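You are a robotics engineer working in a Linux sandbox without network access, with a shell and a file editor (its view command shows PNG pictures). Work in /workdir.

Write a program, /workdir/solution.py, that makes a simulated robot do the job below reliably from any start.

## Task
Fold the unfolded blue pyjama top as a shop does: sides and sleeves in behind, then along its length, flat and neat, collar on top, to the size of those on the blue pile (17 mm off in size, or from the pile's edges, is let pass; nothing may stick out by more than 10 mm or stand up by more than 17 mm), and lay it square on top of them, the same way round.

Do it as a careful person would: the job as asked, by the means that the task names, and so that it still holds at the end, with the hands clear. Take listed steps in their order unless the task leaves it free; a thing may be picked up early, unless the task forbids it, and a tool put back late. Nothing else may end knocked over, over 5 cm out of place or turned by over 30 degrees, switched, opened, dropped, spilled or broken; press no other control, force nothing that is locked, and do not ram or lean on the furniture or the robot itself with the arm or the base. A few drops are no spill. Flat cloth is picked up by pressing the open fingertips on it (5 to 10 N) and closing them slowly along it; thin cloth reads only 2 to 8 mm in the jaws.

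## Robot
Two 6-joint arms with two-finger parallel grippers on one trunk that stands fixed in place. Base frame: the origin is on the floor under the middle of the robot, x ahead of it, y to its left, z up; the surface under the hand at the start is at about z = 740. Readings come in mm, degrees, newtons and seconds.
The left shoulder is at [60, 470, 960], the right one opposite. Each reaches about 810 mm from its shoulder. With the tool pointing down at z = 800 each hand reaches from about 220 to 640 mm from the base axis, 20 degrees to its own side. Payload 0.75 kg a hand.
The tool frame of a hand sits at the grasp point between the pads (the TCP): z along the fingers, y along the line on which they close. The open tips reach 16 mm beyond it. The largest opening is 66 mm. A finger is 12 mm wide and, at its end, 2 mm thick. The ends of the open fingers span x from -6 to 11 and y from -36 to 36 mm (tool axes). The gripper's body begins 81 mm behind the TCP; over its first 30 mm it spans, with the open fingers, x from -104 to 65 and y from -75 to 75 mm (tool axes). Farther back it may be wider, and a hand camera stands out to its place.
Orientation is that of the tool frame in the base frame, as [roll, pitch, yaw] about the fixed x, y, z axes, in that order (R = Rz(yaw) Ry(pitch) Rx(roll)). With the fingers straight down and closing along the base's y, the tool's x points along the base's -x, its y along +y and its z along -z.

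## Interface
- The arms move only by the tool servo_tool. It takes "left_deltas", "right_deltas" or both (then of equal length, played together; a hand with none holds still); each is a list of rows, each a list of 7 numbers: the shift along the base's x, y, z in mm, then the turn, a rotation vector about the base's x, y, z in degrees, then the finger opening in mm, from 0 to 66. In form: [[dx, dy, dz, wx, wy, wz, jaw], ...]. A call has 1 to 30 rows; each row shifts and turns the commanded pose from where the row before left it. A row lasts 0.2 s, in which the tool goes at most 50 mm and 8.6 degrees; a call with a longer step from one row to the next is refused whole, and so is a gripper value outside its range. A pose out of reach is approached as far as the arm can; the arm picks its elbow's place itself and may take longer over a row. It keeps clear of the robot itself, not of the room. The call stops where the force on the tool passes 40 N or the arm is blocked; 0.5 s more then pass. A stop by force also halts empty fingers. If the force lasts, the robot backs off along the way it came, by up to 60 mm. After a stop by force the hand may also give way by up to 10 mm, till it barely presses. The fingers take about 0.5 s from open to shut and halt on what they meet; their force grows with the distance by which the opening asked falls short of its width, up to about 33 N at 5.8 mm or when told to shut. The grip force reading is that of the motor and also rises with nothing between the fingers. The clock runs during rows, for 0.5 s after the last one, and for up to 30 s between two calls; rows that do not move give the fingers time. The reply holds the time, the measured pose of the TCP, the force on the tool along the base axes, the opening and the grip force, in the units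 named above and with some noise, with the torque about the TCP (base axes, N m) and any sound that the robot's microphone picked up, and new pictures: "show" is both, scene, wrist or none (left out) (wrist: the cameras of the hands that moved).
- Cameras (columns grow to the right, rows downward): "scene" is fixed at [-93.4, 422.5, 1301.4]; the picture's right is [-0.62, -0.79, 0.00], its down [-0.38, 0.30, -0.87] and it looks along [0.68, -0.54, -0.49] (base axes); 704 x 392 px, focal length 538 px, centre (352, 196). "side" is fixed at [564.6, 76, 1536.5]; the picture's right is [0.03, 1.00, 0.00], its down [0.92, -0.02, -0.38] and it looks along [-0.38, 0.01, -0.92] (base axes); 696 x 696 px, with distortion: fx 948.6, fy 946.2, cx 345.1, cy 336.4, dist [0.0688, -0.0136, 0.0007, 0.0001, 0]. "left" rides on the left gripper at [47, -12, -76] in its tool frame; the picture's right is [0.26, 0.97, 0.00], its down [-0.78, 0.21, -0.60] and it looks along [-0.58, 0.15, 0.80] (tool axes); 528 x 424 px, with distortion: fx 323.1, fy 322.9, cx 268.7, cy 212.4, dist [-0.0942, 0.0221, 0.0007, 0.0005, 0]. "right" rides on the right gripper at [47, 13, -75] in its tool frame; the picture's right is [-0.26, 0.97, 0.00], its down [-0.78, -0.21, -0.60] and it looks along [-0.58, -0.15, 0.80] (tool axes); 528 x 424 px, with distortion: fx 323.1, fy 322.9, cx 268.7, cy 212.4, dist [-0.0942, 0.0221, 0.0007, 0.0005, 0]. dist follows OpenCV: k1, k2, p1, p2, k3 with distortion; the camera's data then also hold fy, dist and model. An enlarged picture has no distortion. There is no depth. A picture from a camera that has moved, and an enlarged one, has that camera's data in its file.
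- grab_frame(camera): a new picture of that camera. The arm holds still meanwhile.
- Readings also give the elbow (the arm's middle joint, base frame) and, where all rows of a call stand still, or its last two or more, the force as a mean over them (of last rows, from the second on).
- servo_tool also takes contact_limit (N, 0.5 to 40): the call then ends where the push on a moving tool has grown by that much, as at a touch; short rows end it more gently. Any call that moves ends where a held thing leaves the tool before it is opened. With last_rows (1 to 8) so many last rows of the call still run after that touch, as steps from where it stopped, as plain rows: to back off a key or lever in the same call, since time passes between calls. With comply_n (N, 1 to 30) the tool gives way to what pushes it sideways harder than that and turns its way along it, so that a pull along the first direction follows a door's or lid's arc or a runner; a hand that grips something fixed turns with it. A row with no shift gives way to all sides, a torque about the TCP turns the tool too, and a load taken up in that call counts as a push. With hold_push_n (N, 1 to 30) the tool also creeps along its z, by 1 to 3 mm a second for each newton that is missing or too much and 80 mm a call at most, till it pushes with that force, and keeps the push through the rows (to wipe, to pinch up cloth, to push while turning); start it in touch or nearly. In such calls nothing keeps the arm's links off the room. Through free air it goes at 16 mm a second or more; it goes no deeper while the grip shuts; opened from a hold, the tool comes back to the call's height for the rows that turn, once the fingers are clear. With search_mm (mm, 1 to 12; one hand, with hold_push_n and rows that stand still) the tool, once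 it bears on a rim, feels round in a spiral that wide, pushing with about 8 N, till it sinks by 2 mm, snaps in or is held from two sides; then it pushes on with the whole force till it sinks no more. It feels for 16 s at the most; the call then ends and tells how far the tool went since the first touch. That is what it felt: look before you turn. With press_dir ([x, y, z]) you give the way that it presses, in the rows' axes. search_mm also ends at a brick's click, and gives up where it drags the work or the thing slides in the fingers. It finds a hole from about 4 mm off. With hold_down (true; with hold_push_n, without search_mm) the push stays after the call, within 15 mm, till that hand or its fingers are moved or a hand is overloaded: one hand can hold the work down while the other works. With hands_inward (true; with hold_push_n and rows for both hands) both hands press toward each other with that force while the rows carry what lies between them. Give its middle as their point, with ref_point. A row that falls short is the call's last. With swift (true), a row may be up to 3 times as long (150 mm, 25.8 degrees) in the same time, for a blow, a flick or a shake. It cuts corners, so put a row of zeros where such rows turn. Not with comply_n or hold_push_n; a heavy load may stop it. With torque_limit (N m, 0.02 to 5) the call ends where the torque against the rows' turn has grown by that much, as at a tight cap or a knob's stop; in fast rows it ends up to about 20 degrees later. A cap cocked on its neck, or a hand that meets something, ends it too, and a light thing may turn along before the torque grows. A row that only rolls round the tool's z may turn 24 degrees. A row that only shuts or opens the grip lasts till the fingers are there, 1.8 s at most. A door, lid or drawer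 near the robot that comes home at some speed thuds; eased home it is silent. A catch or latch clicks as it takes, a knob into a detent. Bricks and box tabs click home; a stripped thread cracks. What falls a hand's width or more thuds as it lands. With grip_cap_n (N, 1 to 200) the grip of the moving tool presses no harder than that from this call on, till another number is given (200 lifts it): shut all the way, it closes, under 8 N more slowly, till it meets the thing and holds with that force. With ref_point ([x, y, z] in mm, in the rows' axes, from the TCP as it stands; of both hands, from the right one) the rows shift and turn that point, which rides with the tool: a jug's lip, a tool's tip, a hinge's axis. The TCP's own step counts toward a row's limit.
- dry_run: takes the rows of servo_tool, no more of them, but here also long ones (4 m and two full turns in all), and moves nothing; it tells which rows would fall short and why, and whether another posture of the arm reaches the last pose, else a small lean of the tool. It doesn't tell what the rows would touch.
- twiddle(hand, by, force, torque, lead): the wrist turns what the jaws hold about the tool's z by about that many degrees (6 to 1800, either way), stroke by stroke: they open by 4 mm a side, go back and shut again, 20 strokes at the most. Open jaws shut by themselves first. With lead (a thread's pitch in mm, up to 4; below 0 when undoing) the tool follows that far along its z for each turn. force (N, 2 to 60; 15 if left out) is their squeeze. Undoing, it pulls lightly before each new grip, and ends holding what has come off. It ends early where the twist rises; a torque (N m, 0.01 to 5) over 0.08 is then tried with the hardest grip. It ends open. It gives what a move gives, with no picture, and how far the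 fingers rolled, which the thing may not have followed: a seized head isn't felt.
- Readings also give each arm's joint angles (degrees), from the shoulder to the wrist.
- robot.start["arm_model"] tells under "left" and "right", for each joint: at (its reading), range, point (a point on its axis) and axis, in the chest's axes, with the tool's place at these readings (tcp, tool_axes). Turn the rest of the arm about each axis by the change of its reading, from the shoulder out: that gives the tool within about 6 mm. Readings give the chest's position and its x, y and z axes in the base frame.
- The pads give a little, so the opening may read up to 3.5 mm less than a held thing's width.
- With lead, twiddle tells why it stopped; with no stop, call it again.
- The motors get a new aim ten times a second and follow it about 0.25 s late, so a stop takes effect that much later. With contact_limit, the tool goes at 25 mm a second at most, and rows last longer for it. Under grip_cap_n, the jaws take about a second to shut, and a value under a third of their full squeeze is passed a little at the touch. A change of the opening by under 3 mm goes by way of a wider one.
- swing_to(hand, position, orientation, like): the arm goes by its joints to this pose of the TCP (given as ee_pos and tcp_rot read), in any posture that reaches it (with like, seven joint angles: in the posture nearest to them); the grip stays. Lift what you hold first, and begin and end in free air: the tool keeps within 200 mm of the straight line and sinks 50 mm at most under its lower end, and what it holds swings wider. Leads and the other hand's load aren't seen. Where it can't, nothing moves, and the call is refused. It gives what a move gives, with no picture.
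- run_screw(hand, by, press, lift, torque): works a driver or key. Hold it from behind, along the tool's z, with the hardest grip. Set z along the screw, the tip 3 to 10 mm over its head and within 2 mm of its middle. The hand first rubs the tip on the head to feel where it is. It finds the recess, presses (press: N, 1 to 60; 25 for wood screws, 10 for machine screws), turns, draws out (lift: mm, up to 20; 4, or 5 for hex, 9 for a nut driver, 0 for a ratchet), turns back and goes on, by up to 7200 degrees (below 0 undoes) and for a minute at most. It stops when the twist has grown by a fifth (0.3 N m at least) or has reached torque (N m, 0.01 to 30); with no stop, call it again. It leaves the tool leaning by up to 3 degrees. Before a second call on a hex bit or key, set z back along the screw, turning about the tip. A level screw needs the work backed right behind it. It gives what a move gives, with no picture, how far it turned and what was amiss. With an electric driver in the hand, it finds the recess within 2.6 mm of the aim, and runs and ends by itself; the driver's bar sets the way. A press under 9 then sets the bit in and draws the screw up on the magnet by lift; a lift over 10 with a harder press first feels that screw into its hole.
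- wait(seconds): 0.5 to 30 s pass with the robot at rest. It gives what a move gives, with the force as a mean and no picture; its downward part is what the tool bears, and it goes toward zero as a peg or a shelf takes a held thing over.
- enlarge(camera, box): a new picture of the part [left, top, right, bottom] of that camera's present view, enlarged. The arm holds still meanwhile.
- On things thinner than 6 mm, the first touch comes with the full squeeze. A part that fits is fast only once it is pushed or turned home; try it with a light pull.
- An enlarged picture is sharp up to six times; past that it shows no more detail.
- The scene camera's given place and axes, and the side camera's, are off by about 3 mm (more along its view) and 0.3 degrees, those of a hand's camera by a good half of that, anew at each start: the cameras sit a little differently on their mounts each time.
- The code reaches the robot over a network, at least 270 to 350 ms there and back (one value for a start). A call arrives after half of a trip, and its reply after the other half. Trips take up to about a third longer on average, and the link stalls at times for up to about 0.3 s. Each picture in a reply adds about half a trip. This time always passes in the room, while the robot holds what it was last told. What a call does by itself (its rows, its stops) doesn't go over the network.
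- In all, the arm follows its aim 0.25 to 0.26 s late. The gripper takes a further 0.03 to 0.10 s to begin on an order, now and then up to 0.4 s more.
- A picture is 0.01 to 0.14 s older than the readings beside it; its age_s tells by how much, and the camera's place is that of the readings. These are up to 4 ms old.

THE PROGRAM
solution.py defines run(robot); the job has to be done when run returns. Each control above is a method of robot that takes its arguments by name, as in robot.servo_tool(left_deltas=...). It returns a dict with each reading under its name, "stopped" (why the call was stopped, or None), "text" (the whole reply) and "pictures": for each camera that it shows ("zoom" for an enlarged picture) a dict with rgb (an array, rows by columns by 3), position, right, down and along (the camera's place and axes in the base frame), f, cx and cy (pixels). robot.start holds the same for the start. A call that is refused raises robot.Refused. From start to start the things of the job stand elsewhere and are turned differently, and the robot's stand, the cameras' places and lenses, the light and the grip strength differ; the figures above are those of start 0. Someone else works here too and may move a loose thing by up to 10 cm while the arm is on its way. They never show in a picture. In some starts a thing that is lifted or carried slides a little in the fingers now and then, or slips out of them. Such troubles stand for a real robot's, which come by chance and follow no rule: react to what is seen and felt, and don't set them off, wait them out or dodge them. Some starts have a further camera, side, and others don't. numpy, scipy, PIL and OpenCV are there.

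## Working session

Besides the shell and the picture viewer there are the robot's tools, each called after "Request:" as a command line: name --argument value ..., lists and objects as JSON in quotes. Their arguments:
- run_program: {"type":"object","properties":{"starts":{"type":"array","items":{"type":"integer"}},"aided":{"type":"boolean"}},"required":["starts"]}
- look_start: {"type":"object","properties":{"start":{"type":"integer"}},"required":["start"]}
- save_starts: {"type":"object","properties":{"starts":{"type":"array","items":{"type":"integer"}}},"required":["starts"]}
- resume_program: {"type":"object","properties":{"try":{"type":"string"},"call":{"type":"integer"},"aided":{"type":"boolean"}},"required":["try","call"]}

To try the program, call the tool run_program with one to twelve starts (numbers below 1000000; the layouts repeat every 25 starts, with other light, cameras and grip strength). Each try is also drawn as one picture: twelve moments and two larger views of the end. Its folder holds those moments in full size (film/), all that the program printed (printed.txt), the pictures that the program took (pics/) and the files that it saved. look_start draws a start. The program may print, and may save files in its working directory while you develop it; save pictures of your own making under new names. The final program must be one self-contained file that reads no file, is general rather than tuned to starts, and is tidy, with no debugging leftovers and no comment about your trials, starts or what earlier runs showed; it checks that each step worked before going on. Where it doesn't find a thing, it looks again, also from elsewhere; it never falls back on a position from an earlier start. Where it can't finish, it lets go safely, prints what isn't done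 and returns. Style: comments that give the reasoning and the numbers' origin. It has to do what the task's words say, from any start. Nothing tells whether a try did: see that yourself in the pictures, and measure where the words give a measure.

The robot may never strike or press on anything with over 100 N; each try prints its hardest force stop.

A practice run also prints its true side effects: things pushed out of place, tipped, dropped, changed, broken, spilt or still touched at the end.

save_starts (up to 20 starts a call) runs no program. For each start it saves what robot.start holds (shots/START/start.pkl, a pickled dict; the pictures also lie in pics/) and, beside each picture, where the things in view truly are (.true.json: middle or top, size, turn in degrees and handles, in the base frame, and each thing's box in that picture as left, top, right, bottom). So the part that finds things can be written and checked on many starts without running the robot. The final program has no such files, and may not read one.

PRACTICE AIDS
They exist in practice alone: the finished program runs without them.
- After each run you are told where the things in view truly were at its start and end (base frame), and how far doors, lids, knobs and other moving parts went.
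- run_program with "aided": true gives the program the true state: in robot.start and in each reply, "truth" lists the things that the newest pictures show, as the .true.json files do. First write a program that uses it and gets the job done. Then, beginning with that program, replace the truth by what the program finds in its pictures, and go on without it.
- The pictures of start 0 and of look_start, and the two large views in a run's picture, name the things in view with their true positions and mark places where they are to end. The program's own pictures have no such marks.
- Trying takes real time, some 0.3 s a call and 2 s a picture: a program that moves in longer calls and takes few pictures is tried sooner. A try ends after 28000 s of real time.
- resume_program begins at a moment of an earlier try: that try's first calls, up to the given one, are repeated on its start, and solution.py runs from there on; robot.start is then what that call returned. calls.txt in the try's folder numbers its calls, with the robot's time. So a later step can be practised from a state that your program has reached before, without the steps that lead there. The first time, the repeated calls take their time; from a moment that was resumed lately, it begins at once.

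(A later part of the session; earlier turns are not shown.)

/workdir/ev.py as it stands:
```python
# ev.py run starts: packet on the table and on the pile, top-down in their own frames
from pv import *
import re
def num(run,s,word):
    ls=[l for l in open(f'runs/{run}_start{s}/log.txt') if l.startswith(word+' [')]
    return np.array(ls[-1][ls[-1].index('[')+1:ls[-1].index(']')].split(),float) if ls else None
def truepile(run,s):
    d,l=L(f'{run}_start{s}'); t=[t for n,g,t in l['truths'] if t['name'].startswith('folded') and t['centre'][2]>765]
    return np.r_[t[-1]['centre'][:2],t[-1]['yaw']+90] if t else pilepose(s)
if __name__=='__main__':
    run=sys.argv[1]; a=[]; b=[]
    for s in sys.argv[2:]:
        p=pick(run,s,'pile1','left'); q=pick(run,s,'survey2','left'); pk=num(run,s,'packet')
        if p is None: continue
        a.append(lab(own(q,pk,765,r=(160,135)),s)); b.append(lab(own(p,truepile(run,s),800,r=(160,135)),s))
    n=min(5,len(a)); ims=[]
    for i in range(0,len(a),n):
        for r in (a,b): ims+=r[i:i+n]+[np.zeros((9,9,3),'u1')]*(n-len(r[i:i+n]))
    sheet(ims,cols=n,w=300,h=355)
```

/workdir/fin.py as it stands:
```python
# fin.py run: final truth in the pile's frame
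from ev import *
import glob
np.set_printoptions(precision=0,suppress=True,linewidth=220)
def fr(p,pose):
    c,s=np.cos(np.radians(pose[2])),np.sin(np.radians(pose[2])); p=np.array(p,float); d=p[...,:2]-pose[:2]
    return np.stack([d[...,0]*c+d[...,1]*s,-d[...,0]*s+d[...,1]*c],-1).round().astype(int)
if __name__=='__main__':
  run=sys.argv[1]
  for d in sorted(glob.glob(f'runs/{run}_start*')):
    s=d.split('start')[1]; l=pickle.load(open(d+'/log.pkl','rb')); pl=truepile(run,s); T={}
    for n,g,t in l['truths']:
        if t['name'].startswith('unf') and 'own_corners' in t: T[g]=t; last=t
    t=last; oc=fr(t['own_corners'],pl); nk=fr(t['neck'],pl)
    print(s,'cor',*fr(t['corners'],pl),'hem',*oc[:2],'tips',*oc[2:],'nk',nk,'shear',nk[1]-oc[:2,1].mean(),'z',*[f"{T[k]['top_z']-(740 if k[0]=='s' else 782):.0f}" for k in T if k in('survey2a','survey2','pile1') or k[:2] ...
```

Request:
run_program --starts '[950,951,952,953,954,955,956,957,958,959,865,755]' --aided true

```text
start 950: the program ran to its end; ended at 183 s after 81 calls; force stops 0; side effects: none; picture: runs/042_start950/film.png
truly, at the start (base frame, mm): unfolded blue pyjama top middle [436.0, 49.0, 742.0], its own corners (two of the hem, then the upper outer ends) [[648.0, 240.0, 742.0], [684.0, -91.0, 742.0], [349.0, -214.0, 743.0], [295.0, 288.0, 743.0]], the middle of its top edge [234.0, 27.0, 742.0], 100% lying open; folded blue pyjama top middle [361.0, 475.0, 771.0], turned -84.0 degrees; folded blue pyjama top middle [361.0, 482.0, 750.0], turned -87.0 degrees
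truly, at the end (base frame, mm): unfolded blue pyjama top middle [366.0, 479.0, 793.0], its own corners (two of the hem, then the upper outer ends) [[421.0, 573.0, 782.0], [467.0, 433.0, 787.0], [390.0, 537.0, 796.0], [407.0, 429.0, 799.0]], the middle of its top edge [472.0, 504.0, 781.0], 27% lying open; folded blue pyjama top middle [361.0, 475.0, 771.0], turned -84.0 degrees; folded blue pyjama top middle [361.0, 482.0, 750.0], turned -87.0 degrees; parcel leaflet middle [642.0, 520.0, 873.0], turned 90.0 degrees
truly, parts that move: small brown box left top flap turns from 90 (shut) to 0 (open) degrees: 0 at the start, 0 to 0 on the way, 0 at the end; small brown box front top flap turns from 90 (shut) to 0 (open) degrees: 0 at the start, 0 to 0 on the way, 0 at the end; small brown box back top flap turns from 90 (shut) to 0 (open) degrees: 0 at the start, 0 to 0 on the way, 0 at the end; small brown box right top flap turns from 90 (shut) to 0 (open) degrees: -0 at the start, -0 to -0 on the way, -0 at the end; small brown box back wall turns from 90 (shut) to 0 (open) degrees: 178 at the start, 178 to 178 on the way, 178 at the end; small brown box left wall turns from 90 (shut) to 0 (open) degrees: 2 at the start, 2 to 2 on the way, 2 at the end; small brown box left bottom flap turns from 90 (shut) to 0 (open) degrees: 0 at the start, 0 to 0 on the way, 0 at the end; small brown box back bottom flap turns from 90 (shut) to 0 (open) degrees: 0 at the start, 0 to 0 on the way, 0 at the end
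The folded top lies on the pile: it measures 233 by 182 mm, its edges within 16 mm of the pile's.

start 951: the program ran to its end; ended at 181 s after 81 calls; force stops 0; side effects: none; picture: runs/042_start951/film.png
truly, at the start (base frame, mm): unfolded blue pyjama top middle [436.0, -68.0, 742.0], its own corners (two of the hem, then the upper outer ends) [[628.0, 142.0, 742.0], [697.0, -183.0, 742.0], [376.0, -339.0, 743.0], [273.0, 154.0, 742.0]], the middle of its top edge [238.0, -110.0, 742.0], 100% lying open; folded blue pyjama top middle [328.0, 397.0, 771.0], turned -67.0 degrees; folded blue pyjama top middle [325.0, 400.0, 750.0], turned -70.0 degrees
truly, at the end (base frame, mm): unfolded blue pyjama top middle [308.0, 396.0, 793.0], its own corners (two of the hem, then the upper outer ends) [[366.0, 490.0, 785.0], [416.0, 342.0, 787.0], [335.0, 451.0, 795.0], [352.0, 356.0, 790.0]], the middle of its top edge [411.0, 427.0, 783.0], 29% lying open; folded blue pyjama top middle [328.0, 397.0, 771.0], turned -67.0 degrees; folded blue pyjama top middle [325.0, 400.0, 750.0], turned -70.0 degrees; parcel leaflet middle [591.0, 420.0, 873.0], turned 90.0 degrees
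truly, parts that move: small brown box back top flap turns from 90 (shut) to 0 (open) degrees: 0 at the start, 0 to 0 on the way, 0 at the end; small brown box right top flap turns from 90 (shut) to 0 (open) degrees: -0 at the start, -0 to -0 on the way, -0 at the end; small brown box left top flap turns from 90 (shut) to 0 (open) degrees: 0 at the start, 0 to 0 on the way, 0 at the end; small brown box front top flap turns from 90 (shut) to 0 (open) degrees: 0 at the start, 0 to 0 on the way, 0 at the end; small brown box back wall turns from 90 (shut) to 0 (open) degrees: 178 at the start, 178 to 178 on the way, 178 at the end; small brown box left wall turns from 90 (shut) to 0 (open) degrees: 2 at the start, 2 to 2 on the way, 2 at the end; small brown box back bottom flap turns from 90 (shut) to 0 (open) degrees: 0 at the start, 0 to 0 on the way, 0 at the end
The folded top lies on the pile: it measures 224 by 193 mm, its edges within 14 mm of the pile's.

start 952: the program ran to its end; ended at 180 s after 81 calls; force stops 0; side effects: none; picture: runs/042_start952/film.png
truly, at the start (base frame, mm): unfolded blue pyjama top middle [437.0, -27.0, 742.0], its own corners (two of the hem, then the upper outer ends) [[647.0, 166.0, 742.0], [687.0, -164.0, 742.0], [354.0, -291.0, 743.0], [292.0, 210.0, 743.0]], the middle of its top edge [236.0, -52.0, 742.0], 100% lying open; folded blue pyjama top middle [332.0, 406.0, 771.0], turned -115.0 degrees; folded blue pyjama top middle [330.0, 415.0, 750.0], turned -118.0 degrees; parcel leaflet middle [591.0, 470.0, 873.0], turned 90.0 degrees
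truly, at the end (base frame, mm): unfolded blue pyjama top middle [321.0, 407.0, 793.0], its own corners (two of the hem, then the upper outer ends) [[423.0, 444.0, 787.0], [373.0, 304.0, 787.0], [375.0, 429.0, 792.0], [318.0, 354.0, 791.0]], the middle of its top edge [424.0, 363.0, 783.0], 28% lying open; folded blue pyjama top middle [332.0, 406.0, 771.0], turned -115.0 degrees; folded blue pyjama top middle [330.0, 415.0, 750.0], turned -118.0 degrees; parcel leaflet middle [591.0, 470.0, 873.0], turned 90.0 degrees
truly, parts that move: small brown box back top flap turns from 90 (shut) to 0 (open) degrees: 0 at the start, 0 to 0 on the way, 0 at the end; small brown box right top flap turns from 90 (shut) to 0 (open) degrees: -0 at the start, -0 to -0 on the way, -0 at the end; small brown box front top flap turns from 90 (shut) to 0 (open) degrees: 0 at the start, 0 to 0 on the way, 0 at the end; small brown box left top flap turns from 90 (shut) to 0 (open) degrees: 0 at the start, 0 to 0 on the way, 0 at the end; small brown box back wall turns from 90 (shut) to 0 (open) degrees: 178 at the start, 178 to 178 on the way, 178 at the end; small brown box left wall turns from 90 (shut) to 0 (open) degrees: 2 at the start, 2 to 2 on the way, 2 at the end; small brown box back bottom flap turns from 90 (shut) to 0 (open) degrees: 0 at the start, 0 to 0 on the way, 0 at the end
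The folded top lies on the pile: it measures 226 by 188 mm, its edges within 5 mm of the pile's.

start 953: the program ran to its end; ended at 184 s after 81 calls; force stops 0; side effects: none; picture: runs/042_start953/film.png
truly, at the start (base frame, mm): unfolded blue pyjama top middle [467.0, -88.0, 742.0], its own corners (two of the hem, then the upper outer ends) [[709.0, 63.0, 742.0], [687.0, -269.0, 742.0], [336.0, -332.0, 743.0], [369.0, 171.0, 743.0]], the middle of its top edge [264.0, -75.0, 742.0], 100% lying open; folded blue pyjama top middle [356.0, 378.0, 771.0], turned -82.0 degrees; folded blue pyjama top middle [356.0, 386.0, 750.0], turned -84.0 degrees
truly, at the end (base frame, mm): unfolded blue pyjama top middle [340.0, 377.0, 793.0], its own corners (two of the hem, then the upper outer ends) [[419.0, 455.0, 787.0], [431.0, 309.0, 787.0], [377.0, 431.0, 797.0], [376.0, 330.0, 792.0]], the middle of its top edge [447.0, 378.0, 783.0], 28% lying open; folded blue pyjama top middle [356.0, 378.0, 771.0], turned -82.0 degrees; folded blue pyjama top middle [356.0, 386.0, 750.0], turned -84.0 degrees; parcel leaflet middle [641.0, 420.0, 873.0], turned 90.0 degrees
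truly, parts that move: small brown box back top flap turns from 90 (shut) to 0 (open) degrees: 0 at the start, 0 to 0 on the way, 0 at the end; small brown box front top flap turns from 90 (shut) to 0 (open) degrees: 0 at the start, 0 to 0 on the way, 0 at the end; small brown box right top flap turns from 90 (shut) to 0 (open) degrees: -0 at the start, -0 to -0 on the way, -0 at the end; small brown box left top flap turns from 90 (shut) to 0 (open) degrees: 0 at the start, 0 to 0 on the way, 0 at the end; small brown box back wall turns from 90 (shut) to 0 (open) degrees: 178 at the start, 178 to 178 on the way, 178 at the end; small brown box left wall turns from 90 (shut) to 0 (open) degrees: 2 at the start, 2 to 2 on the way, 2 at the end; small brown box left bottom flap turns from 90 (shut) to 0 (open) degrees: 0 at the start, 0 to 0 on the way, 0 at the end; small brown box back bottom flap turns from 90 (shut) to 0 (open) degrees: 0 at the start, 0 to 0 on the way, 0 at the end
The folded top lies on the pile: it measures 222 by 186 mm, its edges within 9 mm of the pile's.

start 954: the program ran to its end; ended at 178 s after 81 calls; force stops 0; side effects: none; picture: runs/042_start954/film.png
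truly, at the start (base frame, mm): unfolded blue pyjama top middle [414.0, -55.0, 742.0], its own corners (two of the hem, then the upper outer ends) [[601.0, 160.0, 742.0], [678.0, -164.0, 742.0], [362.0, -327.0, 743.0], [244.0, 163.0, 742.0]], the middle of its top edge [217.0, -103.0, 742.0], 100% lying open; folded blue pyjama top middle [334.0, 398.0, 771.0], turned -77.0 degrees; folded blue pyjama top middle [334.0, 408.0, 750.0], turned -80.0 degrees; parcel leaflet middle [591.0, 470.0, 873.0], turned 90.0 degrees
truly, at the end (base frame, mm): unfolded blue pyjama top middle [326.0, 400.0, 793.0], its own corners (two of the hem, then the upper outer ends) [[378.0, 496.0, 787.0], [432.0, 364.0, 787.0], [350.0, 456.0, 795.0], [360.0, 362.0, 795.0]], the middle of its top edge [430.0, 432.0, 783.0], 27% lying open; folded blue pyjama top middle [334.0, 398.0, 771.0], turned -77.0 degrees; folded blue pyjama top middle [334.0, 408.0, 750.0], turned -80.0 degrees; parcel leaflet middle [591.0, 470.0, 873.0], turned 90.0 degrees
truly, parts that move: small brown box back top flap turns from 90 (shut) to 0 (open) degrees: 0 at the start, 0 to 0 on the way, 0 at the end; small brown box right top flap turns from 90 (shut) to 0 (open) degrees: -0 at the start, -0 to -0 on the way, -0 at the end; small brown box front top flap turns from 90 (shut) to 0 (open) degrees: 0 at the start, 0 to 0 on the way, 0 at the end; small brown box left top flap turns from 90 (shut) to 0 (open) degrees: 0 at the start, 0 to 0 on the way, 0 at the end; small brown box back wall turns from 90 (shut) to 0 (open) degrees: 178 at the start, 178 to 178 on the way, 178 at the end; small brown box left wall turns from 90 (shut) to 0 (open) degrees: 2 at the start, 2 to 2 on the way, 2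 at the end; small brown box back bottom flap turns from 90 (shut) to 0 (open) degrees: 0 at the start, 0 to 0 on the way, 0 at the end; small brown box left bottom flap turns from 90 (shut) to 0 (open) degrees: 0 at the start, 0 to 0 on the way, 0 at the end
The folded top lies on the pile: it measures 224 by 186 mm, its edges within 8 mm of the pile's.

start 955: the program ran to its end; ended at 199 s after 91 calls; force stops 0; side effects: none; picture: runs/042_start955/film.png
truly, at the start (base frame, mm): unfolded blue pyjama top middle [416.0, -10.0, 742.0], its own corners (two of the hem, then the upper outer ends) [[628.0, 181.0, 742.0], [664.0, -150.0, 742.0], [331.0, -272.0, 742.0], [275.0, 229.0, 743.0]], the middle of its top edge [214.0, -32.0, 742.0], 100% lying open; folded blue pyjama top middle [323.0, 401.0, 771.0], turned -70.0 degrees; folded blue pyjama top middle [321.0, 405.0, 750.0], turned -73.0 degrees; parcel leaflet middle [591.0, 470.0, 873.0], turned 90.0 degrees
truly, at the end (base frame, mm): unfolded blue pyjama top middle [303.0, 396.0, 794.0], its own corners (two of the hem, then the upper outer ends) [[358.0, 491.0, 783.0], [407.0, 348.0, 787.0], [311.0, 409.0, 787.0], [347.0, 350.0, 798.0]], the middle of its top edge [403.0, 428.0, 783.0], 28% lying open; folded blue pyjama top middle [323.0, 401.0, 771.0], turned -70.0 degrees; folded blue pyjama top middle [321.0, 405.0, 750.0], turned -73.0 degrees; parcel leaflet middle [591.0, 470.0, 873.0], turned 90.0 degrees
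truly, parts that move: small brown box back top flap turns from 90 (shut) to 0 (open) degrees: 0 at the start, 0 to 0 on the way, 0 at the end; small brown box right top flap turns from 90 (shut) to 0 (open) degrees: -0 at the start, -0 to -0 on the way, -0 at the end; small brown box front top flap turns from 90 (shut) to 0 (open) degrees: 0 at the start, 0 to 0 on the way, 0 at the end; small brown box left top flap turns from 90 (shut) to 0 (open) degrees: 0 at the start, 0 to 0 on the way, 0 at the end; small brown box left wall turns from 90 (shut) to 0 (open) degrees: 2 at the start, 2 to 2 on the way, 2 at the end; small brown box back wall turns from 90 (shut) to 0 (open) degrees: 178 at the start, 178 to 178 on the way, 178 at the end; small brown box left bottom flap turns from 90 (shut) to 0 (open) degrees: 0 at the start, 0 to 0 on the way, 0 at the end; small brown box back bottom flap turns from 90 (shut) to 0 (open) degrees: 0 at the start, 0 to 0 on the way, 0 at the end
The folded top lies on the pile: it measures 226 by 188 mm, its edges within 13 mm of the pile's.

start 956: the program ran to its end; ended at 178 s after 81 calls; force stops 0; side effects: none; picture: runs/042_start956/film.png
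truly, at the start (base frame, mm): unfolded blue pyjama top middle [432.0, -68.0, 742.0], its own corners (two of the hem, then the upper outer ends) [[646.0, 121.0, 742.0], [679.0, -210.0, 742.0], [343.0, -330.0, 743.0], [292.0, 172.0, 743.0]], the middle of its top edge [230.0, -88.0, 742.0], 100% lying open; folded blue pyjama top middle [356.0, 394.0, 771.0], turned -96.0 degrees; folded blue pyjama top middle [354.0, 392.0, 750.0], turned -99.0 degrees
truly, at the end (base frame, mm): unfolded blue pyjama top middle [353.0, 397.0, 793.0], its own corners (two of the hem, then the upper outer ends) [[437.0, 475.0, 788.0], [441.0, 323.0, 787.0], [393.0, 444.0, 792.0], [381.0, 358.0, 786.0]], the middle of its top edge [463.0, 394.0, 783.0], 29% lying open; folded blue pyjama top middle [356.0, 394.0, 771.0], turned -96.0 degrees; folded blue pyjama top middle [354.0, 392.0, 750.0], turned -99.0 degrees; parcel leaflet middle [641.0, 420.0, 873.0], turned 90.0 degrees
truly, parts that move: small brown box left top flap turns from 90 (shut) to 0 (open) degrees: 0 at the start, 0 to 0 on the way, 0 at the end; small brown box front top flap turns from 90 (shut) to 0 (open) degrees: 0 at the start, 0 to 0 on the way, 0 at the end; small brown box back top flap turns from 90 (shut) to 0 (open) degrees: 0 at the start, 0 to 0 on the way, 0 at the end; small brown box right top flap turns from 90 (shut) to 0 (open) degrees: -0 at the start, -0 to -0 on the way, -0 at the end; small brown box back wall turns from 90 (shut) to 0 (open) degrees: 178 at the start, 178 to 178 on the way, 178 at the end; small brown box left wall turns from 90 (shut) to 0 (open) degrees: 2 at the start, 2 to 2 on the way, 2 at the end; small brown box back bottom flap turns from 90 (shut)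 to 0 (open) degrees: 0 at the start, 0 to 0 on the way, 0 at the end; small brown box left bottom flap turns from 90 (shut) to 0 (open) degrees: 0 at the start, 0 to 0 on the way, 0 at the end
The folded top lies on the pile: it measures 227 by 189 mm, its edges within 11 mm of the pile's.

start 957: the program ran to its end; ended at 176 s after 81 calls; force stops 0; side effects: none; picture: runs/042_start957/film.png
truly, at the start (base frame, mm): unfolded blue pyjama top middle [420.0, -24.0, 742.0], its own corners (two of the hem, then the upper outer ends) [[613.0, 186.0, 742.0], [680.0, -141.0, 742.0], [359.0, -295.0, 743.0], [256.0, 199.0, 743.0]], the middle of its top edge [221.0, -65.0, 742.0], 100% lying open; folded blue pyjama top middle [326.0, 400.0, 771.0], turned -75.0 degrees; folded blue pyjama top middle [325.0, 409.0, 750.0], turned -78.0 degrees; parcel leaflet middle [591.0, 470.0, 873.0], turned 90.0 degrees
truly, at the end (base frame, mm): unfolded blue pyjama top middle [314.0, 390.0, 794.0], its own corners (two of the hem, then the upper outer ends) [[374.0, 473.0, 783.0], [410.0, 325.0, 787.0], [351.0, 441.0, 796.0], [345.0, 362.0, 786.0]], the middle of its top edge [422.0, 410.0, 783.0], 28% lying open; folded blue pyjama top middle [326.0, 400.0, 771.0], turned -75.0 degrees; folded blue pyjama top middle [325.0, 409.0, 750.0], turned -78.0 degrees; parcel leaflet middle [591.0, 470.0, 873.0], turned 90.0 degrees
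truly, parts that move: small brown box back top flap turns from 90 (shut) to 0 (open) degrees: 0 at the start, 0 to 0 on the way, 0 at the end; small brown box right top flap turns from 90 (shut) to 0 (open) degrees: -0 at the start, -0 to -0 on the way, -0 at the end; small brown box front top flap turns from 90 (shut) to 0 (open) degrees: 0 at the start, 0 to 0 on the way, 0 at the end; small brown box left top flap turns from 90 (shut) to 0 (open) degrees: 0 at the start, 0 to 0 on the way, 0 at the end; small brown box back wall turns from 90 (shut) to 0 (open) degrees: 178 at the start, 178 to 178 on the way, 178 at the end; small brown box left wall turns from 90 (shut) to 0 (open) degrees: 2 at the start, 2 to 2 on the way, 2 at the end; small brown box back bottom flap turns from 90 (shut) to 0 (open) degrees: 0 at the start, 0 to 0 on the way, 0 at the end
The folded top lies on the pile: it measures 222 by 193 mm, its edges within 14 mm of the pile's.

start 958: the program ran to its end; ended at 183 s after 81 calls; force stops 0; side effects: none; picture: runs/042_start958/film.png
truly, at the start (base frame, mm): unfolded blue pyjama top middle [429.0, -53.0, 742.0], its own corners (two of the hem, then the upper outer ends) [[643.0, 136.0, 742.0], [676.0, -195.0, 742.0], [341.0, -315.0, 743.0], [289.0, 187.0, 743.0]], the middle of its top edge [227.0, -73.0, 742.0], 100% lying open; folded blue pyjama top middle [386.0, 369.0, 771.0], turned -97.0 degrees; folded blue pyjama top middle [385.0, 366.0, 750.0], turned -100.0 degrees
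truly, at the end (base frame, mm): unfolded blue pyjama top middle [378.0, 374.0, 793.0], its own corners (two of the hem, then the upper outer ends) [[467.0, 444.0, 790.0], [458.0, 292.0, 787.0], [419.0, 426.0, 795.0], [389.0, 331.0, 787.0]], the middle of its top edge [489.0, 363.0, 783.0], 28% lying open; folded blue pyjama top middle [387.0, 369.0, 771.0], turned -97.0 degrees; folded blue pyjama top middle [385.0, 366.0, 750.0], turned -100.0 degrees; parcel leaflet middle [641.0, 420.0, 873.0], turned 90.0 degrees
truly, parts that move: small brown box back top flap turns from 90 (shut) to 0 (open) degrees: 0 at the start, 0 to 0 on the way, 0 at the end; small brown box back wall turns from 90 (shut) to 0 (open) degrees: 178 at the start, 178 to 178 on the way, 178 at the end; small brown box left top flap turns from 90 (shut) to 0 (open) degrees: 0 at the start, 0 to 0 on the way, 0 at the end; small brown box front top flap turns from 90 (shut) to 0 (open) degrees: 0 at the start, 0 to 0 on the way, 0 at the end; small brown box left wall turns from 90 (shut) to 0 (open) degrees: 2 at the start, 2 to 2 on the way, 2 at the end; small brown box back bottom flap turns from 90 (shut) to 0 (open) degrees: 0 at the start, 0 to 0 on the way, 0 at the end
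The folded top lies on the pile: it measures 225 by 187 mm, its edges within 8 mm of the pile's.

start 959: the program ran to its end; ended at 176 s after 81 calls; force stops 0; side effects: none; picture: runs/042_start959/film.png
truly, at the start (base frame, mm): unfolded blue pyjama top middle [420.0, -13.0, 742.0], its own corners (two of the hem, then the upper outer ends) [[630.0, 180.0, 742.0], [669.0, -151.0, 742.0], [336.0, -277.0, 743.0], [276.0, 224.0, 743.0]], the middle of its top edge [219.0, -37.0, 742.0], 100% lying open; folded blue pyjama top middle [333.0, 405.0, 771.0], turned -71.0 degrees; folded blue pyjama top middle [331.0, 411.0, 750.0], turned -74.0 degrees; parcel leaflet middle [591.0, 470.0, 873.0], turned 90.0 degrees
truly, at the end (base frame, mm): unfolded blue pyjama top middle [315.0, 400.0, 793.0], its own corners (two of the hem, then the upper outer ends) [[366.0, 493.0, 784.0], [415.0, 352.0, 787.0], [337.0, 456.0, 793.0], [348.0, 364.0, 787.0]], the middle of its top edge [424.0, 427.0, 783.0], 28% lying open; folded blue pyjama top middle [333.0, 405.0, 771.0], turned -71.0 degrees; folded blue pyjama top middle [331.0, 411.0, 750.0], turned -74.0 degrees; parcel leaflet middle [591.0, 470.0, 873.0], turned 90.0 degrees
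truly, parts that move: small brown box back top flap turns from 90 (shut) to 0 (open) degrees: 0 at the start, 0 to 0 on the way, 0 at the end; small brown box right top flap turns from 90 (shut) to 0 (open) degrees: -0 at the start, -0 to -0 on the way, -0 at the end; small brown box front top flap turns from 90 (shut) to 0 (open) degrees: 0 at the start, 0 to 0 on the way, 0 at the end; small brown box left top flap turns from 90 (shut) to 0 (open) degrees: 0 at the start, 0 to 0 on the way, 0 at the end; small brown box left wall turns from 90 (shut) to 0 (open) degrees: 2 at the start, 2 to 2 on the way, 2 at the end; small brown box back wall turns from 90 (shut) to 0 (open) degrees: 178 at the start, 178 to 178 on the way, 178 at the end; small brown box back bottom flap turns from 90 (shut) to 0 (open) degrees: 0 at the start, 0 to 0 on the way, 0 at the end; small brown box left bottom flap turns from 90 (shut) to 0 (open) degrees: 0 at the start, 0 to 0 on the way, 0 at the end
The folded top lies on the pile: it measures 223 by 192 mm, its edges within 8 mm of the pile's.

start 865: the program ran to its end; ended at 180 s after 81 calls; force stops 0; side effects: none; picture: runs/042_start865/film.png
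truly, at the start (base frame, mm): unfolded blue pyjama top middle [429.0, -21.0, 742.0], its own corners (two of the hem, then the upper outer ends) [[633.0, 178.0, 742.0], [683.0, -151.0, 742.0], [353.0, -288.0, 743.0], [277.0, 211.0, 743.0]], the middle of its top edge [228.0, -52.0, 742.0], 100% lying open; folded blue pyjama top middle [330.0, 440.0, 771.0], turned -83.0 degrees; folded blue pyjama top middle [330.0, 447.0, 750.0], turned -85.0 degrees
truly, at the end (base frame, mm): unfolded blue pyjama top middle [316.0, 438.0, 793.0], its own corners (two of the hem, then the upper outer ends) [[387.0, 511.0, 785.0], [411.0, 369.0, 787.0], [355.0, 482.0, 793.0], [344.0, 396.0, 787.0]], the middle of its top edge [423.0, 455.0, 783.0], 28% lying open; folded blue pyjama top middle [330.0, 440.0, 771.0], turned -83.0 degrees; folded blue pyjama top middle [330.0, 447.0, 750.0], turned -85.0 degrees; parcel leaflet middle [591.0, 470.0, 873.0], turned 90.0 degrees
truly, parts that move: small brown box back top flap turns from 90 (shut) to 0 (open) degrees: 0 at the start, 0 to 0 on the way, 0 at the end; small brown box right top flap turns from 90 (shut) to 0 (open) degrees: -0 at the start, -0 to -0 on the way, -0 at the end; small brown box front top flap turns from 90 (shut) to 0 (open) degrees: 0 at the start, 0 to 0 on the way, 0 at the end; small brown box left top flap turns from 90 (shut) to 0 (open) degrees: 0 at the start, 0 to 0 on the way, 0 at the end; small brown box back wall turns from 90 (shut) to 0 (open) degrees: 178 at the start, 178 to 178 on the way, 178 at the end; small brown box left wall turns from 90 (shut) to 0 (open) degrees: 2 at the start, 2 to 2 on the way, 2 at the end; small brown box back bottom flap turns from 90 (shut)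 to 0 (open) degrees: 0 at the start, 0 to 0 on the way, 0 at the end
The folded top lies on the pile: it measures 222 by 195 mm, its edges within 7 mm of the pile's.

start 755: the program ran to its end; ended at 175 s after 81 calls; force stops 0; side effects: none; picture: runs/042_start755/film.png
truly, at the start (base frame, mm): unfolded blue pyjama top middle [416.0, -10.0, 742.0], its own corners (two of the hem, then the upper outer ends) [[628.0, 181.0, 742.0], [664.0, -150.0, 742.0], [331.0, -272.0, 742.0], [275.0, 229.0, 743.0]], the middle of its top edge [214.0, -32.0, 742.0], 100% lying open; folded blue pyjama top middle [323.0, 401.0, 771.0], turned -70.0 degrees; folded blue pyjama top middle [321.0, 405.0, 750.0], turned -73.0 degrees; parcel leaflet middle [591.0, 470.0, 873.0], turned 90.0 degrees
truly, at the end (base frame, mm): unfolded blue pyjama top middle [315.0, 397.0, 794.0], its own corners (two of the hem, then the upper outer ends) [[356.0, 462.0, 788.0], [422.0, 357.0, 787.0], [328.0, 456.0, 806.0], [357.0, 362.0, 788.0]], the middle of its top edge [411.0, 436.0, 783.0], 27% lying open; folded blue pyjama top middle [323.0, 401.0, 771.0], turned -70.0 degrees; folded blue pyjama top middle [321.0, 405.0, 750.0], turned -73.0 degrees; parcel leaflet middle [591.0, 470.0, 873.0], turned 90.0 degrees
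truly, parts that move: small brown box back top flap turns from 90 (shut) to 0 (open) degrees: 0 at the start, 0 to 0 on the way, 0 at the end; small brown box right top flap turns from 90 (shut) to 0 (open) degrees: -0 at the start, -0 to -0 on the way, -0 at the end; small brown box front top flap turns from 90 (shut) to 0 (open) degrees: 0 at the start, 0 to 0 on the way, 0 at the end; small brown box left top flap turns from 90 (shut) to 0 (open) degrees: 0 at the start, 0 to 0 on the way, 0 at the end; small brown box back wall turns from 90 (shut) to 0 (open) degrees: 178 at the start, 178 to 178 on the way, 178 at the end; small brown box left wall turns from 90 (shut) to 0 (open) degrees: 2 at the start, 2 to 2 on the way, 2 at the end; small brown box back bottom flap turns from 90 (shut) to 0 (open) degrees: 0 at the start, 0 to 0 on the way, 0 at the end
The folded top lies on the pile: it measures 216 by 188 mm, its edges within 7 mm of the pile's.
```

```bash
cd /workdir && for s in 950 951 952 953 954 955 956 957 958 959 865 755; do echo -n "$s: "; grep -hE "steer|slantb|slant2|placed" runs/042_start$s/printed.txt | sed -E 's/cov.*//' | tr '\n' ' '; echo; done
```

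```text
950: 
951: 
952: 
953: 
954: 
955: 
956: 
957: 
958: 
959: 
865: 
755: 
```

```bash
cd /workdir && ls runs/042_start950 | head -30; cat runs/042_start950/printed.txt | head -20; cat ds.py
```

```text
calls.txt
film
film.png
log.pkl
log.txt
pics
printed.txt
solution.py
The folded top lies on the pile: it measures 233 by 182 mm, its edges within 16 mm of the pile's.
# the carried tops: run,start,final turn
from fin import *
skip={'753','756','758','776','779','801','804','808','805','806','757'}
def data(runs=('026','028','029','030','031','033','037')):
    out=[]
    for run in runs:
        for d in sorted(glob.glob(f'runs/{run}_start*')):
            s=d.split('start')[1]; pd=num(run,s,'placed')
            if pd is None or s in skip: continue
            out.append((run,s,pd,num(run,s,'pile'),num(run,s,'packet')))
    return out
```

```bash
cd /workdir && for s in 950 951 952 953 954 955 956 957 958 959 865 755; do echo -n "$s: "; grep -hE "steer|slantb|slant2|placed" runs/042_start$s/log.txt | sed -E 's/cov.*//' | tr -s ' ' | tr '\n' ' '; echo; done
```

```text
950:  misplaced 0.10455764075067024  misplaced 0.0  misplaced 0.01818181818181818  pile misplaced 0.0 steer [-3.2 8. 2. 1. ] slantb -7.032363376405511 slant2 3.336727516377488 placed [ 7.3 1.2 7.9 233.3 181.8]  
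951:  misplaced 0.02359882005899705  misplaced 0.007957559681697613  misplaced 0.008928571428571428  pile misplaced 0.0 steer [ 6.2 -7.8 2. 1. ] slantb 11.280468432848528 slant2 -0.2035326616241934 placed [ -9.3 2. -6.1 223.7 193.3]  
952:  misplaced 0.005361930294906166  misplaced 0.008032128514056224  misplaced 0.03333333333333333  pile misplaced 0.0 steer [14.5 -3.1 2. 1. ] slantb 15.291783165858718 slant2 -3.7032232287468863 placed [ 1.5 -4. 0.9 225.8 187.8]  
953:  misplaced 0.015594541910331383  misplaced 0.0050933786078098476  misplaced 0.05  pile misplaced 0.0 steer [-3.8 -1.2 2. 1. ] slantb -1.686870956331788 slant2 -4.883884113203465 placed [ -6.9 -0.7 -4.7 222.4 186.5]  
954:  misplaced 0.0659025787965616  misplaced 0.0  misplaced 0.05309734513274336  pile misplaced 0.0 steer [-2.4 7.8 2. 0. ] slantb -8.506417304833652 slant2 -0.8884729532961458 placed [ 1.7 2.4 4.5 223.5 186.5]  
955:  misplaced 0.005037783375314861  misplaced 0.037578288100208766  misplaced 0.05084745762711865  pile misplaced 0.0 steer [ 0.8 -4.2 2. 0. ] slantb 6.065733982389936 slant2 -1.0416266760099386 placed [ -9. 1. -5.1 225.5 188.2]  
956:  misplaced 0.0045871559633027525  misplaced 0.010452961672473868  misplaced 0.034482758620689655  pile misplaced 0.0 steer [-0.1 6.4 2. 0. ] slantb -4.868675082717741 slant2 0.9765380357615685 placed [ 4.5 2.9 5.5 226.7 189.2]  
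957:  misplaced 0.007905138339920948  misplaced 0.009416195856873822  misplaced 0.05172413793103448  pile misplaced 0.0 steer [-5.1 -0.4 2. 0. ] slantb -4.385985902358251 slant2 -3.5409077381959024 placed [ -4.1 -6.6 -3.4 222.4 193. ]  
958:  misplaced 0.06547619047619048  misplaced 0.008639308855291577  misplaced 0.03571428571428571  pile misplaced 0.0 steer [-0.6 6.7 0. 2. ] slantb 0.8009506986275572 slant2 3.1679513024772974 placed [ 1.3 2.6 4.2 225.1 187. ]  
959:  misplaced 0.017278617710583154  misplaced 0.007782101167315175  misplaced 0.04201680672268908  pile misplaced 0.0 steer [ 7.4 -8. 0. 2. ] slantb 7.694250963494671 slant2 -0.24073715272181284 placed [ -6.1 -2.6 -2.7 222.8 192.1]  
865:  misplaced 0.014423076923076924  misplaced 0.006818181818181818  misplaced 0.04424778761061947  pile misplaced 0.0 steer [-1.3 2.1 2. 1. ] slantb -5.836243475693023 slant2 -2.051965695585613 placed [ -2.8 -1.1 -2.1 221.8 194.8]  
755:  misplaced 0.04819277108433735  misplaced 0.04966139954853273  misplaced 0.02586206896551724  pile misplaced 0.0 steer [-9.9 7.7 2. 1. ] slantb -15.732718740531146 slant2 -7.436179570932166 placed [ -1.1 -1.7 -0.2 216.1 188.3]  
```

```bash
cd /workdir && cat t_st.py | head -40; cat > t_reg.py <<'E'
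import numpy as np
D=np.array([[-3.2,16,8,7.9,7.3],[6.2,-15.6,-7.8,-6.1,-9.3],[14.5,-6.2,-3.1,.9,1.5],[-3.8,-2.4,-1.2,-4.7,-6.9],[-2.4,15.6,0,4.5,1.7],[.8,-8.4,0,-5.1,-9],[-.1,12.8,0,5.5,4.5],[-5.1,-.8,0,-3.4,-4.1],[-.6,0,13.4,4.2,1.3],[7.4,0,-16,-2.7,-6.1],[-1.3,4.2,2.1,-2.1,-2.8],[-9.9,15.4,7.7,-.2,-1.1]])
A=np.c_[D[:,:3],np.ones(12)]
for k in (3,4):
    c=np.linalg.lstsq(A,D[:,k],rcond=None)[0]; r=D[:,k]-A@c; print(c.round(2),r.round(1),np.sqrt((r**2).sum()/8))
E
python3 t_reg.py
```

```text
from ds import *
ims=[]
for s in sys.argv[2:]:
    pl=num('041',s,'pile'); print(s,num('041',s,'placed'),num('041',s,'packet'))
    for k in (0,1,2,3,4,5,6):
        p=pick('041',s,f'st{k}','right')
        ims.append(lab(own(p,np.r_[pl[0]+70*np.sin(np.radians(pl[2]))*(k<3)*(3-k)*.6,pl[1]-70*np.cos(np.radians(pl[2]))*(k<3)*(3-k)*.6,pl[2]],760 if k<2 else 790,r=(160,170)),f'{s} {k}') if sys.argv[1]=='td' else lab(p['rgb'][:300,100:440].copy(),f'{s} {k}'))
sheet(ims,cols=7,w=270,h=250)
[ 0.52  0.42  0.33 -1.37] [ 1.6  1.2 -1.7  0.1  0.6 -0.6  1.6  1.   1.4  0.1 -2.5 -2.7] 1.8112105960538976
[ 0.62  0.48  0.4  -3.37] [ 1.8  0.8  0.1  0.5 -0.9 -2.1  1.8  2.8 -0.3 -1.  -1.5 -2. ] 1.8650472889912835
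```

```bash
cd /workdir && python3 ev3.py 042 2>&1 | tail -15; cat runs/042_start955/log.txt | tr -s ' ' | cut -c1-130 | head -50; diff dev_037/p5_task.py dev/p5_task.py
```

```text
#1 2.3s rt4 calibrate calibrate | l [ 268.1 114.2 1147.8] e=[-1.9 -0.8 -2.2] F=[-3.3 5.7 -5.1] gap=66.0 | r [ 270.4 -164.3 1147.2]
 truth [[628, 181, 742], [664, -150, 742], [331, -272, 742], [275, 229, 743]] neck [214.0, -32.0, 742.0] top 749.0 open 1.0
#2 5.3s rt10 calibrate calibrate | l [330. 135.3 860.3] e=[0. 0.3 0.3] F=[-0.1 -0.6 1. ] gap=66.0 | r [ 327.9 -186.1 860.6] e=[-2.
#3 7.8s rt14 calibrate calibrate | l [431.3 135.5 900.1] e=[1.3 0.5 0.1] F=[-5.6 4.3 -1.3] gap=66.0 | r [ 431.8 -184.9 899.3] e=[ 
top [654.2 7. 5.6 0.2 -0.2] 1.0 0.01845018450184502 740.8204556335396 ['scene', 'right', 'left', 'side']
#4 11.3s rt19 look_down_on pile0 | l [ 342.3 378.7 1118.5] e=[ 2.3 -1.3 -1.5] F=[-1.1 -0.1 -2.3] gap=66.0
pile [336.3 396.8 18.7 -0.3] [0.948051948051948, 0.8387096774193549]
#5 14.9s rt26 slide reach | l [470.5 104. 809.9] e=[ 1.7 -0.4 -0.9] F=[-3.1 2.5 -0.3] gap=0.0 | r [ 490.1 -125.2 811.1] e=[-1.2 -0
 misplaced 0.005037783375314861
#6 17.0s rt28 slide reach | l [465. 105.3 751.6] e=[-3.8 0.9 0.8] F=[ 0.8 -0.7 0.7] gap=0.0 | r [ 490.4 -124. 751.1] e=[-0.8 0.5 0
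#7 20.2s rt64 slide slide | l [520.9 90.3 741.8] e=[ 52.1 -14.1 -9.1] F=[-7.2 3.5 5.7] gap=0.0 | r [ 523.4 -137.4 741.9] e=[ 32.2 
 truth [[675, 157, 742], [693, -174, 742], [349, -272, 743], [341, 231, 743]] neck [256.0, -22.0, 742.0] top 749.0 open 1.0
#8 21.8s rt82 slide slide | l [519.8 89.4 808.6] e=[-1.1 -0.9 6.9] F=[-1.4 1.5 -1.6] gap=0.0 | r [ 524.6 -136.2 808.2] e=[1.1 1.2 
 truth [[677, 156, 742], [693, -176, 742], [349, -272, 742], [342, 231, 742]] neck [256.0, -21.0, 742.0] top 749.0 open 1.0
#9 24.5s rt87 survey survey0 | l [ 330.2 190.8 1016.5] e=[ 0.2 0.8 -3.5] F=[ 3.5 -1.6 1.7] gap=65.8 | r [ 329. -189.2 1019.2] e=[-
top? [698.4 -24. 0.3 0.2 -0.2] 0.83 0.01
 hem end [-5.9 5.8 1.7 0. -0. ]
#11 28.7s rt95 slide reach | l [606.7 118.6 807.9] e=[-1. 1.8 -2.9] F=[-5.3 4.2 0.1] gap=0.0 | r [ 617.6 -159.8 809.5] e=[ 0.3 -0.
 misplaced 0.037578288100208766
#12 30.7s rt99 slide reach | l [608.6 118.9 750.9] e=[1. 2.1 0.1] F=[-4.9 4. 1.8] gap=0.0 | r [ 617.5 -159.1 749.7] e=[ 0.1 -0.2 -
#13 33.4s rt129 slide slide | l [632.2 109.3 745.7] e=[24.5 -7.5 -5.1] F=[-7.1 5.4 5.8] gap=0.0 | r [ 629.7 -162.4 743.3] e=[12.4 
 truth [[699, 146, 742], [705, -179, 742], [360, -273, 743], [355, 230, 742]] neck [268.0, -22.0, 742.0] top 748.0 open 1.0
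#14 35.0s rt145 slide slide | l [631.9 109.4 804.5] e=[-0.2 0.1 -1.2] F=[-1.6 0.6 -2.5] gap=0.0 | r [ 632.8 -165.5 811.8] e=[ 3.1 
 truth [[701, 146, 742], [703, -183, 742], [360, -273, 742], [355, 231, 742]] neck [269.0, -22.0, 742.0] top 748.0 open 1.0
#15 37.9s rt150 survey survey0 | l [ 329.7 190.1 1018.4] e=[-0.3 0.1 -1.6] F=[ 3.1 -2.6 0.7] gap=66.0 | r [ 331.5 -188.8 1017. ] e
top? [710.6 -27.8 -0.1 0.2 -0.2] 0.95 0.01
squared [710.6 -27.8 -0.1 0.2 -0.2] [710. -25. 0. 0.2 -0.2]
#17 41.3s rt155 hover hover | l [373.9 226.8 830.6] e=[-0.2 -1.1 -0.2] F=[ 0.6 -0.6 1.1] gap=40.0 | r [ 371.2 -282.3 825.7] e=[-1.
#18 42.8s rt158 hover hover | l [374.2 228.3 780.6] e=[ 0.1 0.3 -0.2] F=[1. 0. 0.8] gap=40.0 | r [ 374.3 -281.3 780.2] e=[ 1.2 0.8
#19 44.9s rt163 close_on down | l [375.8 228.9 746. ] e=[ 0. 0.2 -0.9] F=[-0.1 -0.1 1.8] gap=40.0 | r [ 373. -282.1 746.8] e=[-1.1
#20 47.7s rt198 close_on press | l [376.7 228.3 740.4] e=[ 0.9 -0.5 -6.4] F=[0.7 0.6 9. ] gap=39.8 | r [ 374.1 -281.7 741.1] e=[ 0
 truth [[701, 146, 742], [703, -183, 742], [362, -272, 741], [356, 229, 741]] neck [269.0, -22.0, 742.0] top 748.0 open 1.0
#21 49.4s rt234 close_on close | l [376.6 211. 740.8] e=[ -0.1 -17.3 0.4] F=[-3.1 4.3 8.3] gap=2.6 | r [ 374.9 -265. 741.5] e=[ 0.
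 truth [[699, 148, 742], [702, -183, 742], [363, -263, 740], [356, 220, 740]] neck [275.0, -22.0, 742.0] top 751.0 open 1.0
#22 51.5s rt259 grip letgo | r [ 374.3 -279.6 741.4] e=[ -0.6 -14.6 -0.1] F=[3.1 3.3 6. ] gap=39.8
 truth [[699, 148, 742], [702, -183, 742], [363, -259, 741], [357, 219, 740]] neck [274.0, -21.0, 742.0] top 753.0 open 1.0
#23 52.7s rt275 grip letgo | r [ 374.1 -282.3 759. ] e=[ 0.1 -0.4 8.2] F=[ 2.4 1.4 -1.3] gap=39.5
 truth [[699, 148, 742], [702, -183, 742], [361, -262, 742], [357, 219, 740]] neck [274.0, -21.0, 742.0] top 753.0 open 1.0
#24 54.2s rt293 grip letgo | r [ 376.4 -280.9 807.2] e=[ 2.4 0.9 11.4] F=[ 0.3 0.4 -2.5] gap=39.5
 truth [[699, 148, 742], [702, -183, 742], [361, -262, 742], [357, 218, 740]] neck [274.0, -21.0, 742.0] top 753.0 open 1.0
#25 57.5s rt341 fold_side over | l [376. -49.5 797.7] e=[-2.6 2.5 3. ] F=[-4.5 6.3 0.7] gap=2.3
 truth [[704, 84, 749], [702, -183, 742], [361, -262, 742], [361, -42, 797]] neck [274.0, -22.0, 742.0] top 805.0 open 0.82
#26 59.3s rt362 fold_side over | l [349.1 -81.3 763.4] e=[ 1.6 -2.3 4.6] F=[ 1.2 -1. 1.1] gap=2.3
 truth [[690, 57, 750], [702, -183, 742], [361, -262, 741], [335, -74, 762]] neck [273.0, -22.0, 742.0] top 772.0 open 0.75
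#27 60.8s rt375 fold_side open | l [348.4 -94.8 762.1] e=[ 0.9 -3.8 3.3] F=[ 2.5 -2.7 0.4] gap=30.4
 truth [[690, 58, 749], [702, -183, 742], [361, -262, 741], [357, -87, 754]] neck [273.0, -22.0, 742.0] top 767.0 open 0.75
#28 63.9s rt378 fold_side open | l [331.9 216.3 900.3] e=[ 1.9 -3.7 0.3] F=[ 2.7 -2.5 -0.5] gap=66.0
#29 66.2s rt384 survey survey1 | l [ 327. 190.6 1021. ] e=[-3. 0.6 1. ] F=[ 0. 1.1 -2.9] gap=66.0 | r [ 329.6 -190.4 1018.7] e=[-0
outermost [(-334.0, 242.0), None]
#31 69.7s rt389 hover hover | r [ 370.9 -279.4 829.1] e=[-2.1 0.7 -1.8] F=[ 0.5 -0.6 1.5] gap=39.5
538c538,553
< def lay_on_pile(rig, arm, pile, held):
---
> def slant(rig, views, pile, side):
>     """The angle between the pile's side and the carried top's trailing edge, which rests on the table; 0 if unseen."""
>     us, vs = np.meshgrid(np.arange(-80.0, 56.0, 4.0), side * np.arange(-240.0, -80.0), indexing="ij")
>     plan = rig.eyes.plan(views, place_points(np.dstack([us, vs, np.full_like(us, rig.eyes.table + 12)]), pile))
>     first = (plan > 0.5).argmax(axis=1)
>     seen = (first > 0) & (plan[:, 0] < -0.5)
>     say("  seen", seen.sum())   #dev
>     if seen.sum() < len(seen) / 2:
>         return 0.0
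>     return float(np.degrees(np.arctan(np.polyfit(us[seen, 0], vs[0, first[seen]], 1)[0])))
> 
> 
> STEER, WRIST, PROBE = 2.0, 1.0, 0.0   #dev
> 
> 
> def lay_on_pile(rig, arm, other, pile, held):
552a568,577
>     watch = np.array([pile[0], pile[1] - arm.side * 400, 1040.0]), tool(arm.side * 85, 22, arm.side * 85), WIDE_OPEN
>     mark("st1")   #dev
>     rig.move({arm: way[:1], other: [watch]}, pace=40, gain=0.8)
>     seen = slant(rig, rig.grab(other.name), pile, arm.side)
>     twist = np.clip(1.3 - 0.65 * seen + PROBE, -8, 8)
>     say("steer", np.array([seen, twist, STEER, WRIST]))   #dev
>     end = way[-1][0]
>     way = [(end + turn(STEER * twist * UP) @ (tip - end), turn(WRIST * twist * UP) @ axes, jaw) for tip, axes, jaw in way]
>     mark("st1b"); rig.move({arm: way[:1]}, pace=25, gain=0); say("slantb", slant(rig, rig.grab(other.name), pile, arm.side))   #dev
>     mark("st2"); rig.move({arm: way[1:2]}, pace=25, gain=0); say("slant2", slant(rig, rig.grab(other.name), pile, arm.side))   #dev
554,555c579
<     rig.move({arm: way[:1]}, pace=40, gain=0.8)
<     rig.move({arm: way[1:-1]}, pace=25, gain=0)
---
>     rig.move({arm: way[2:-1]}, pace=25, gain=0)
583c607
<             if held and lay_on_pile(rig, arm, pile, held):
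---
>             if held and lay_on_pile(rig, arm, other, pile, held):
```

```bash
cd /workdir && cat ev3.py; cat fin.py | head -60; ls -la pics/a.png
```

```text
# ev3.py run [starts]: the end, top-down in the frame of the pile as the camera saw it before
from ev import *
import glob
run=sys.argv[1]; ims=[]
for d in sorted(glob.glob(f'runs/{run}_start*')):
    s=d.split('start')[1]
    if sys.argv[2:] and s not in sys.argv[2:]: continue
    p=pick(run,s,'pile3','left')
    if p is None: continue
    ims.append(lab(own(p,num(run,s,'pile')[:3],797,r=(150,130)),s))
sheet(ims,cols=4,w=380,h=438)
# fin.py run: final truth in the pile's frame
from ev import *
import glob
np.set_printoptions(precision=0,suppress=True,linewidth=220)
def fr(p,pose):
    c,s=np.cos(np.radians(pose[2])),np.sin(np.radians(pose[2])); p=np.array(p,float); d=p[...,:2]-pose[:2]
    return np.stack([d[...,0]*c+d[...,1]*s,-d[...,0]*s+d[...,1]*c],-1).round().astype(int)
if __name__=='__main__':
  run=sys.argv[1]
  for d in sorted(glob.glob(f'runs/{run}_start*')):
    s=d.split('start')[1]; l=pickle.load(open(d+'/log.pkl','rb')); pl=truepile(run,s); T={}
    for n,g,t in l['truths']:
        if t['name'].startswith('unf') and 'own_corners' in t: T[g]=t; last=t
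    t=last; oc=fr(t['own_corners'],pl); nk=fr(t['neck'],pl)
    print(s,'cor',*fr(t['corners'],pl),'hem',*oc[:2],'tips',*oc[2:],'nk',nk,'shear',nk[1]-oc[:2,1].mean(),'z',*[f"{T[k]['top_z']-(740 if k[0]=='s' else 782):.0f}" for k in T if k in('survey2a','survey2','pile1') or k[:2]=='t_'][:],f"{t['top_z']-782:.0f}")
-rw-r--r-- 1 agent agent 2086096 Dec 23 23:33 pics/a.png
```

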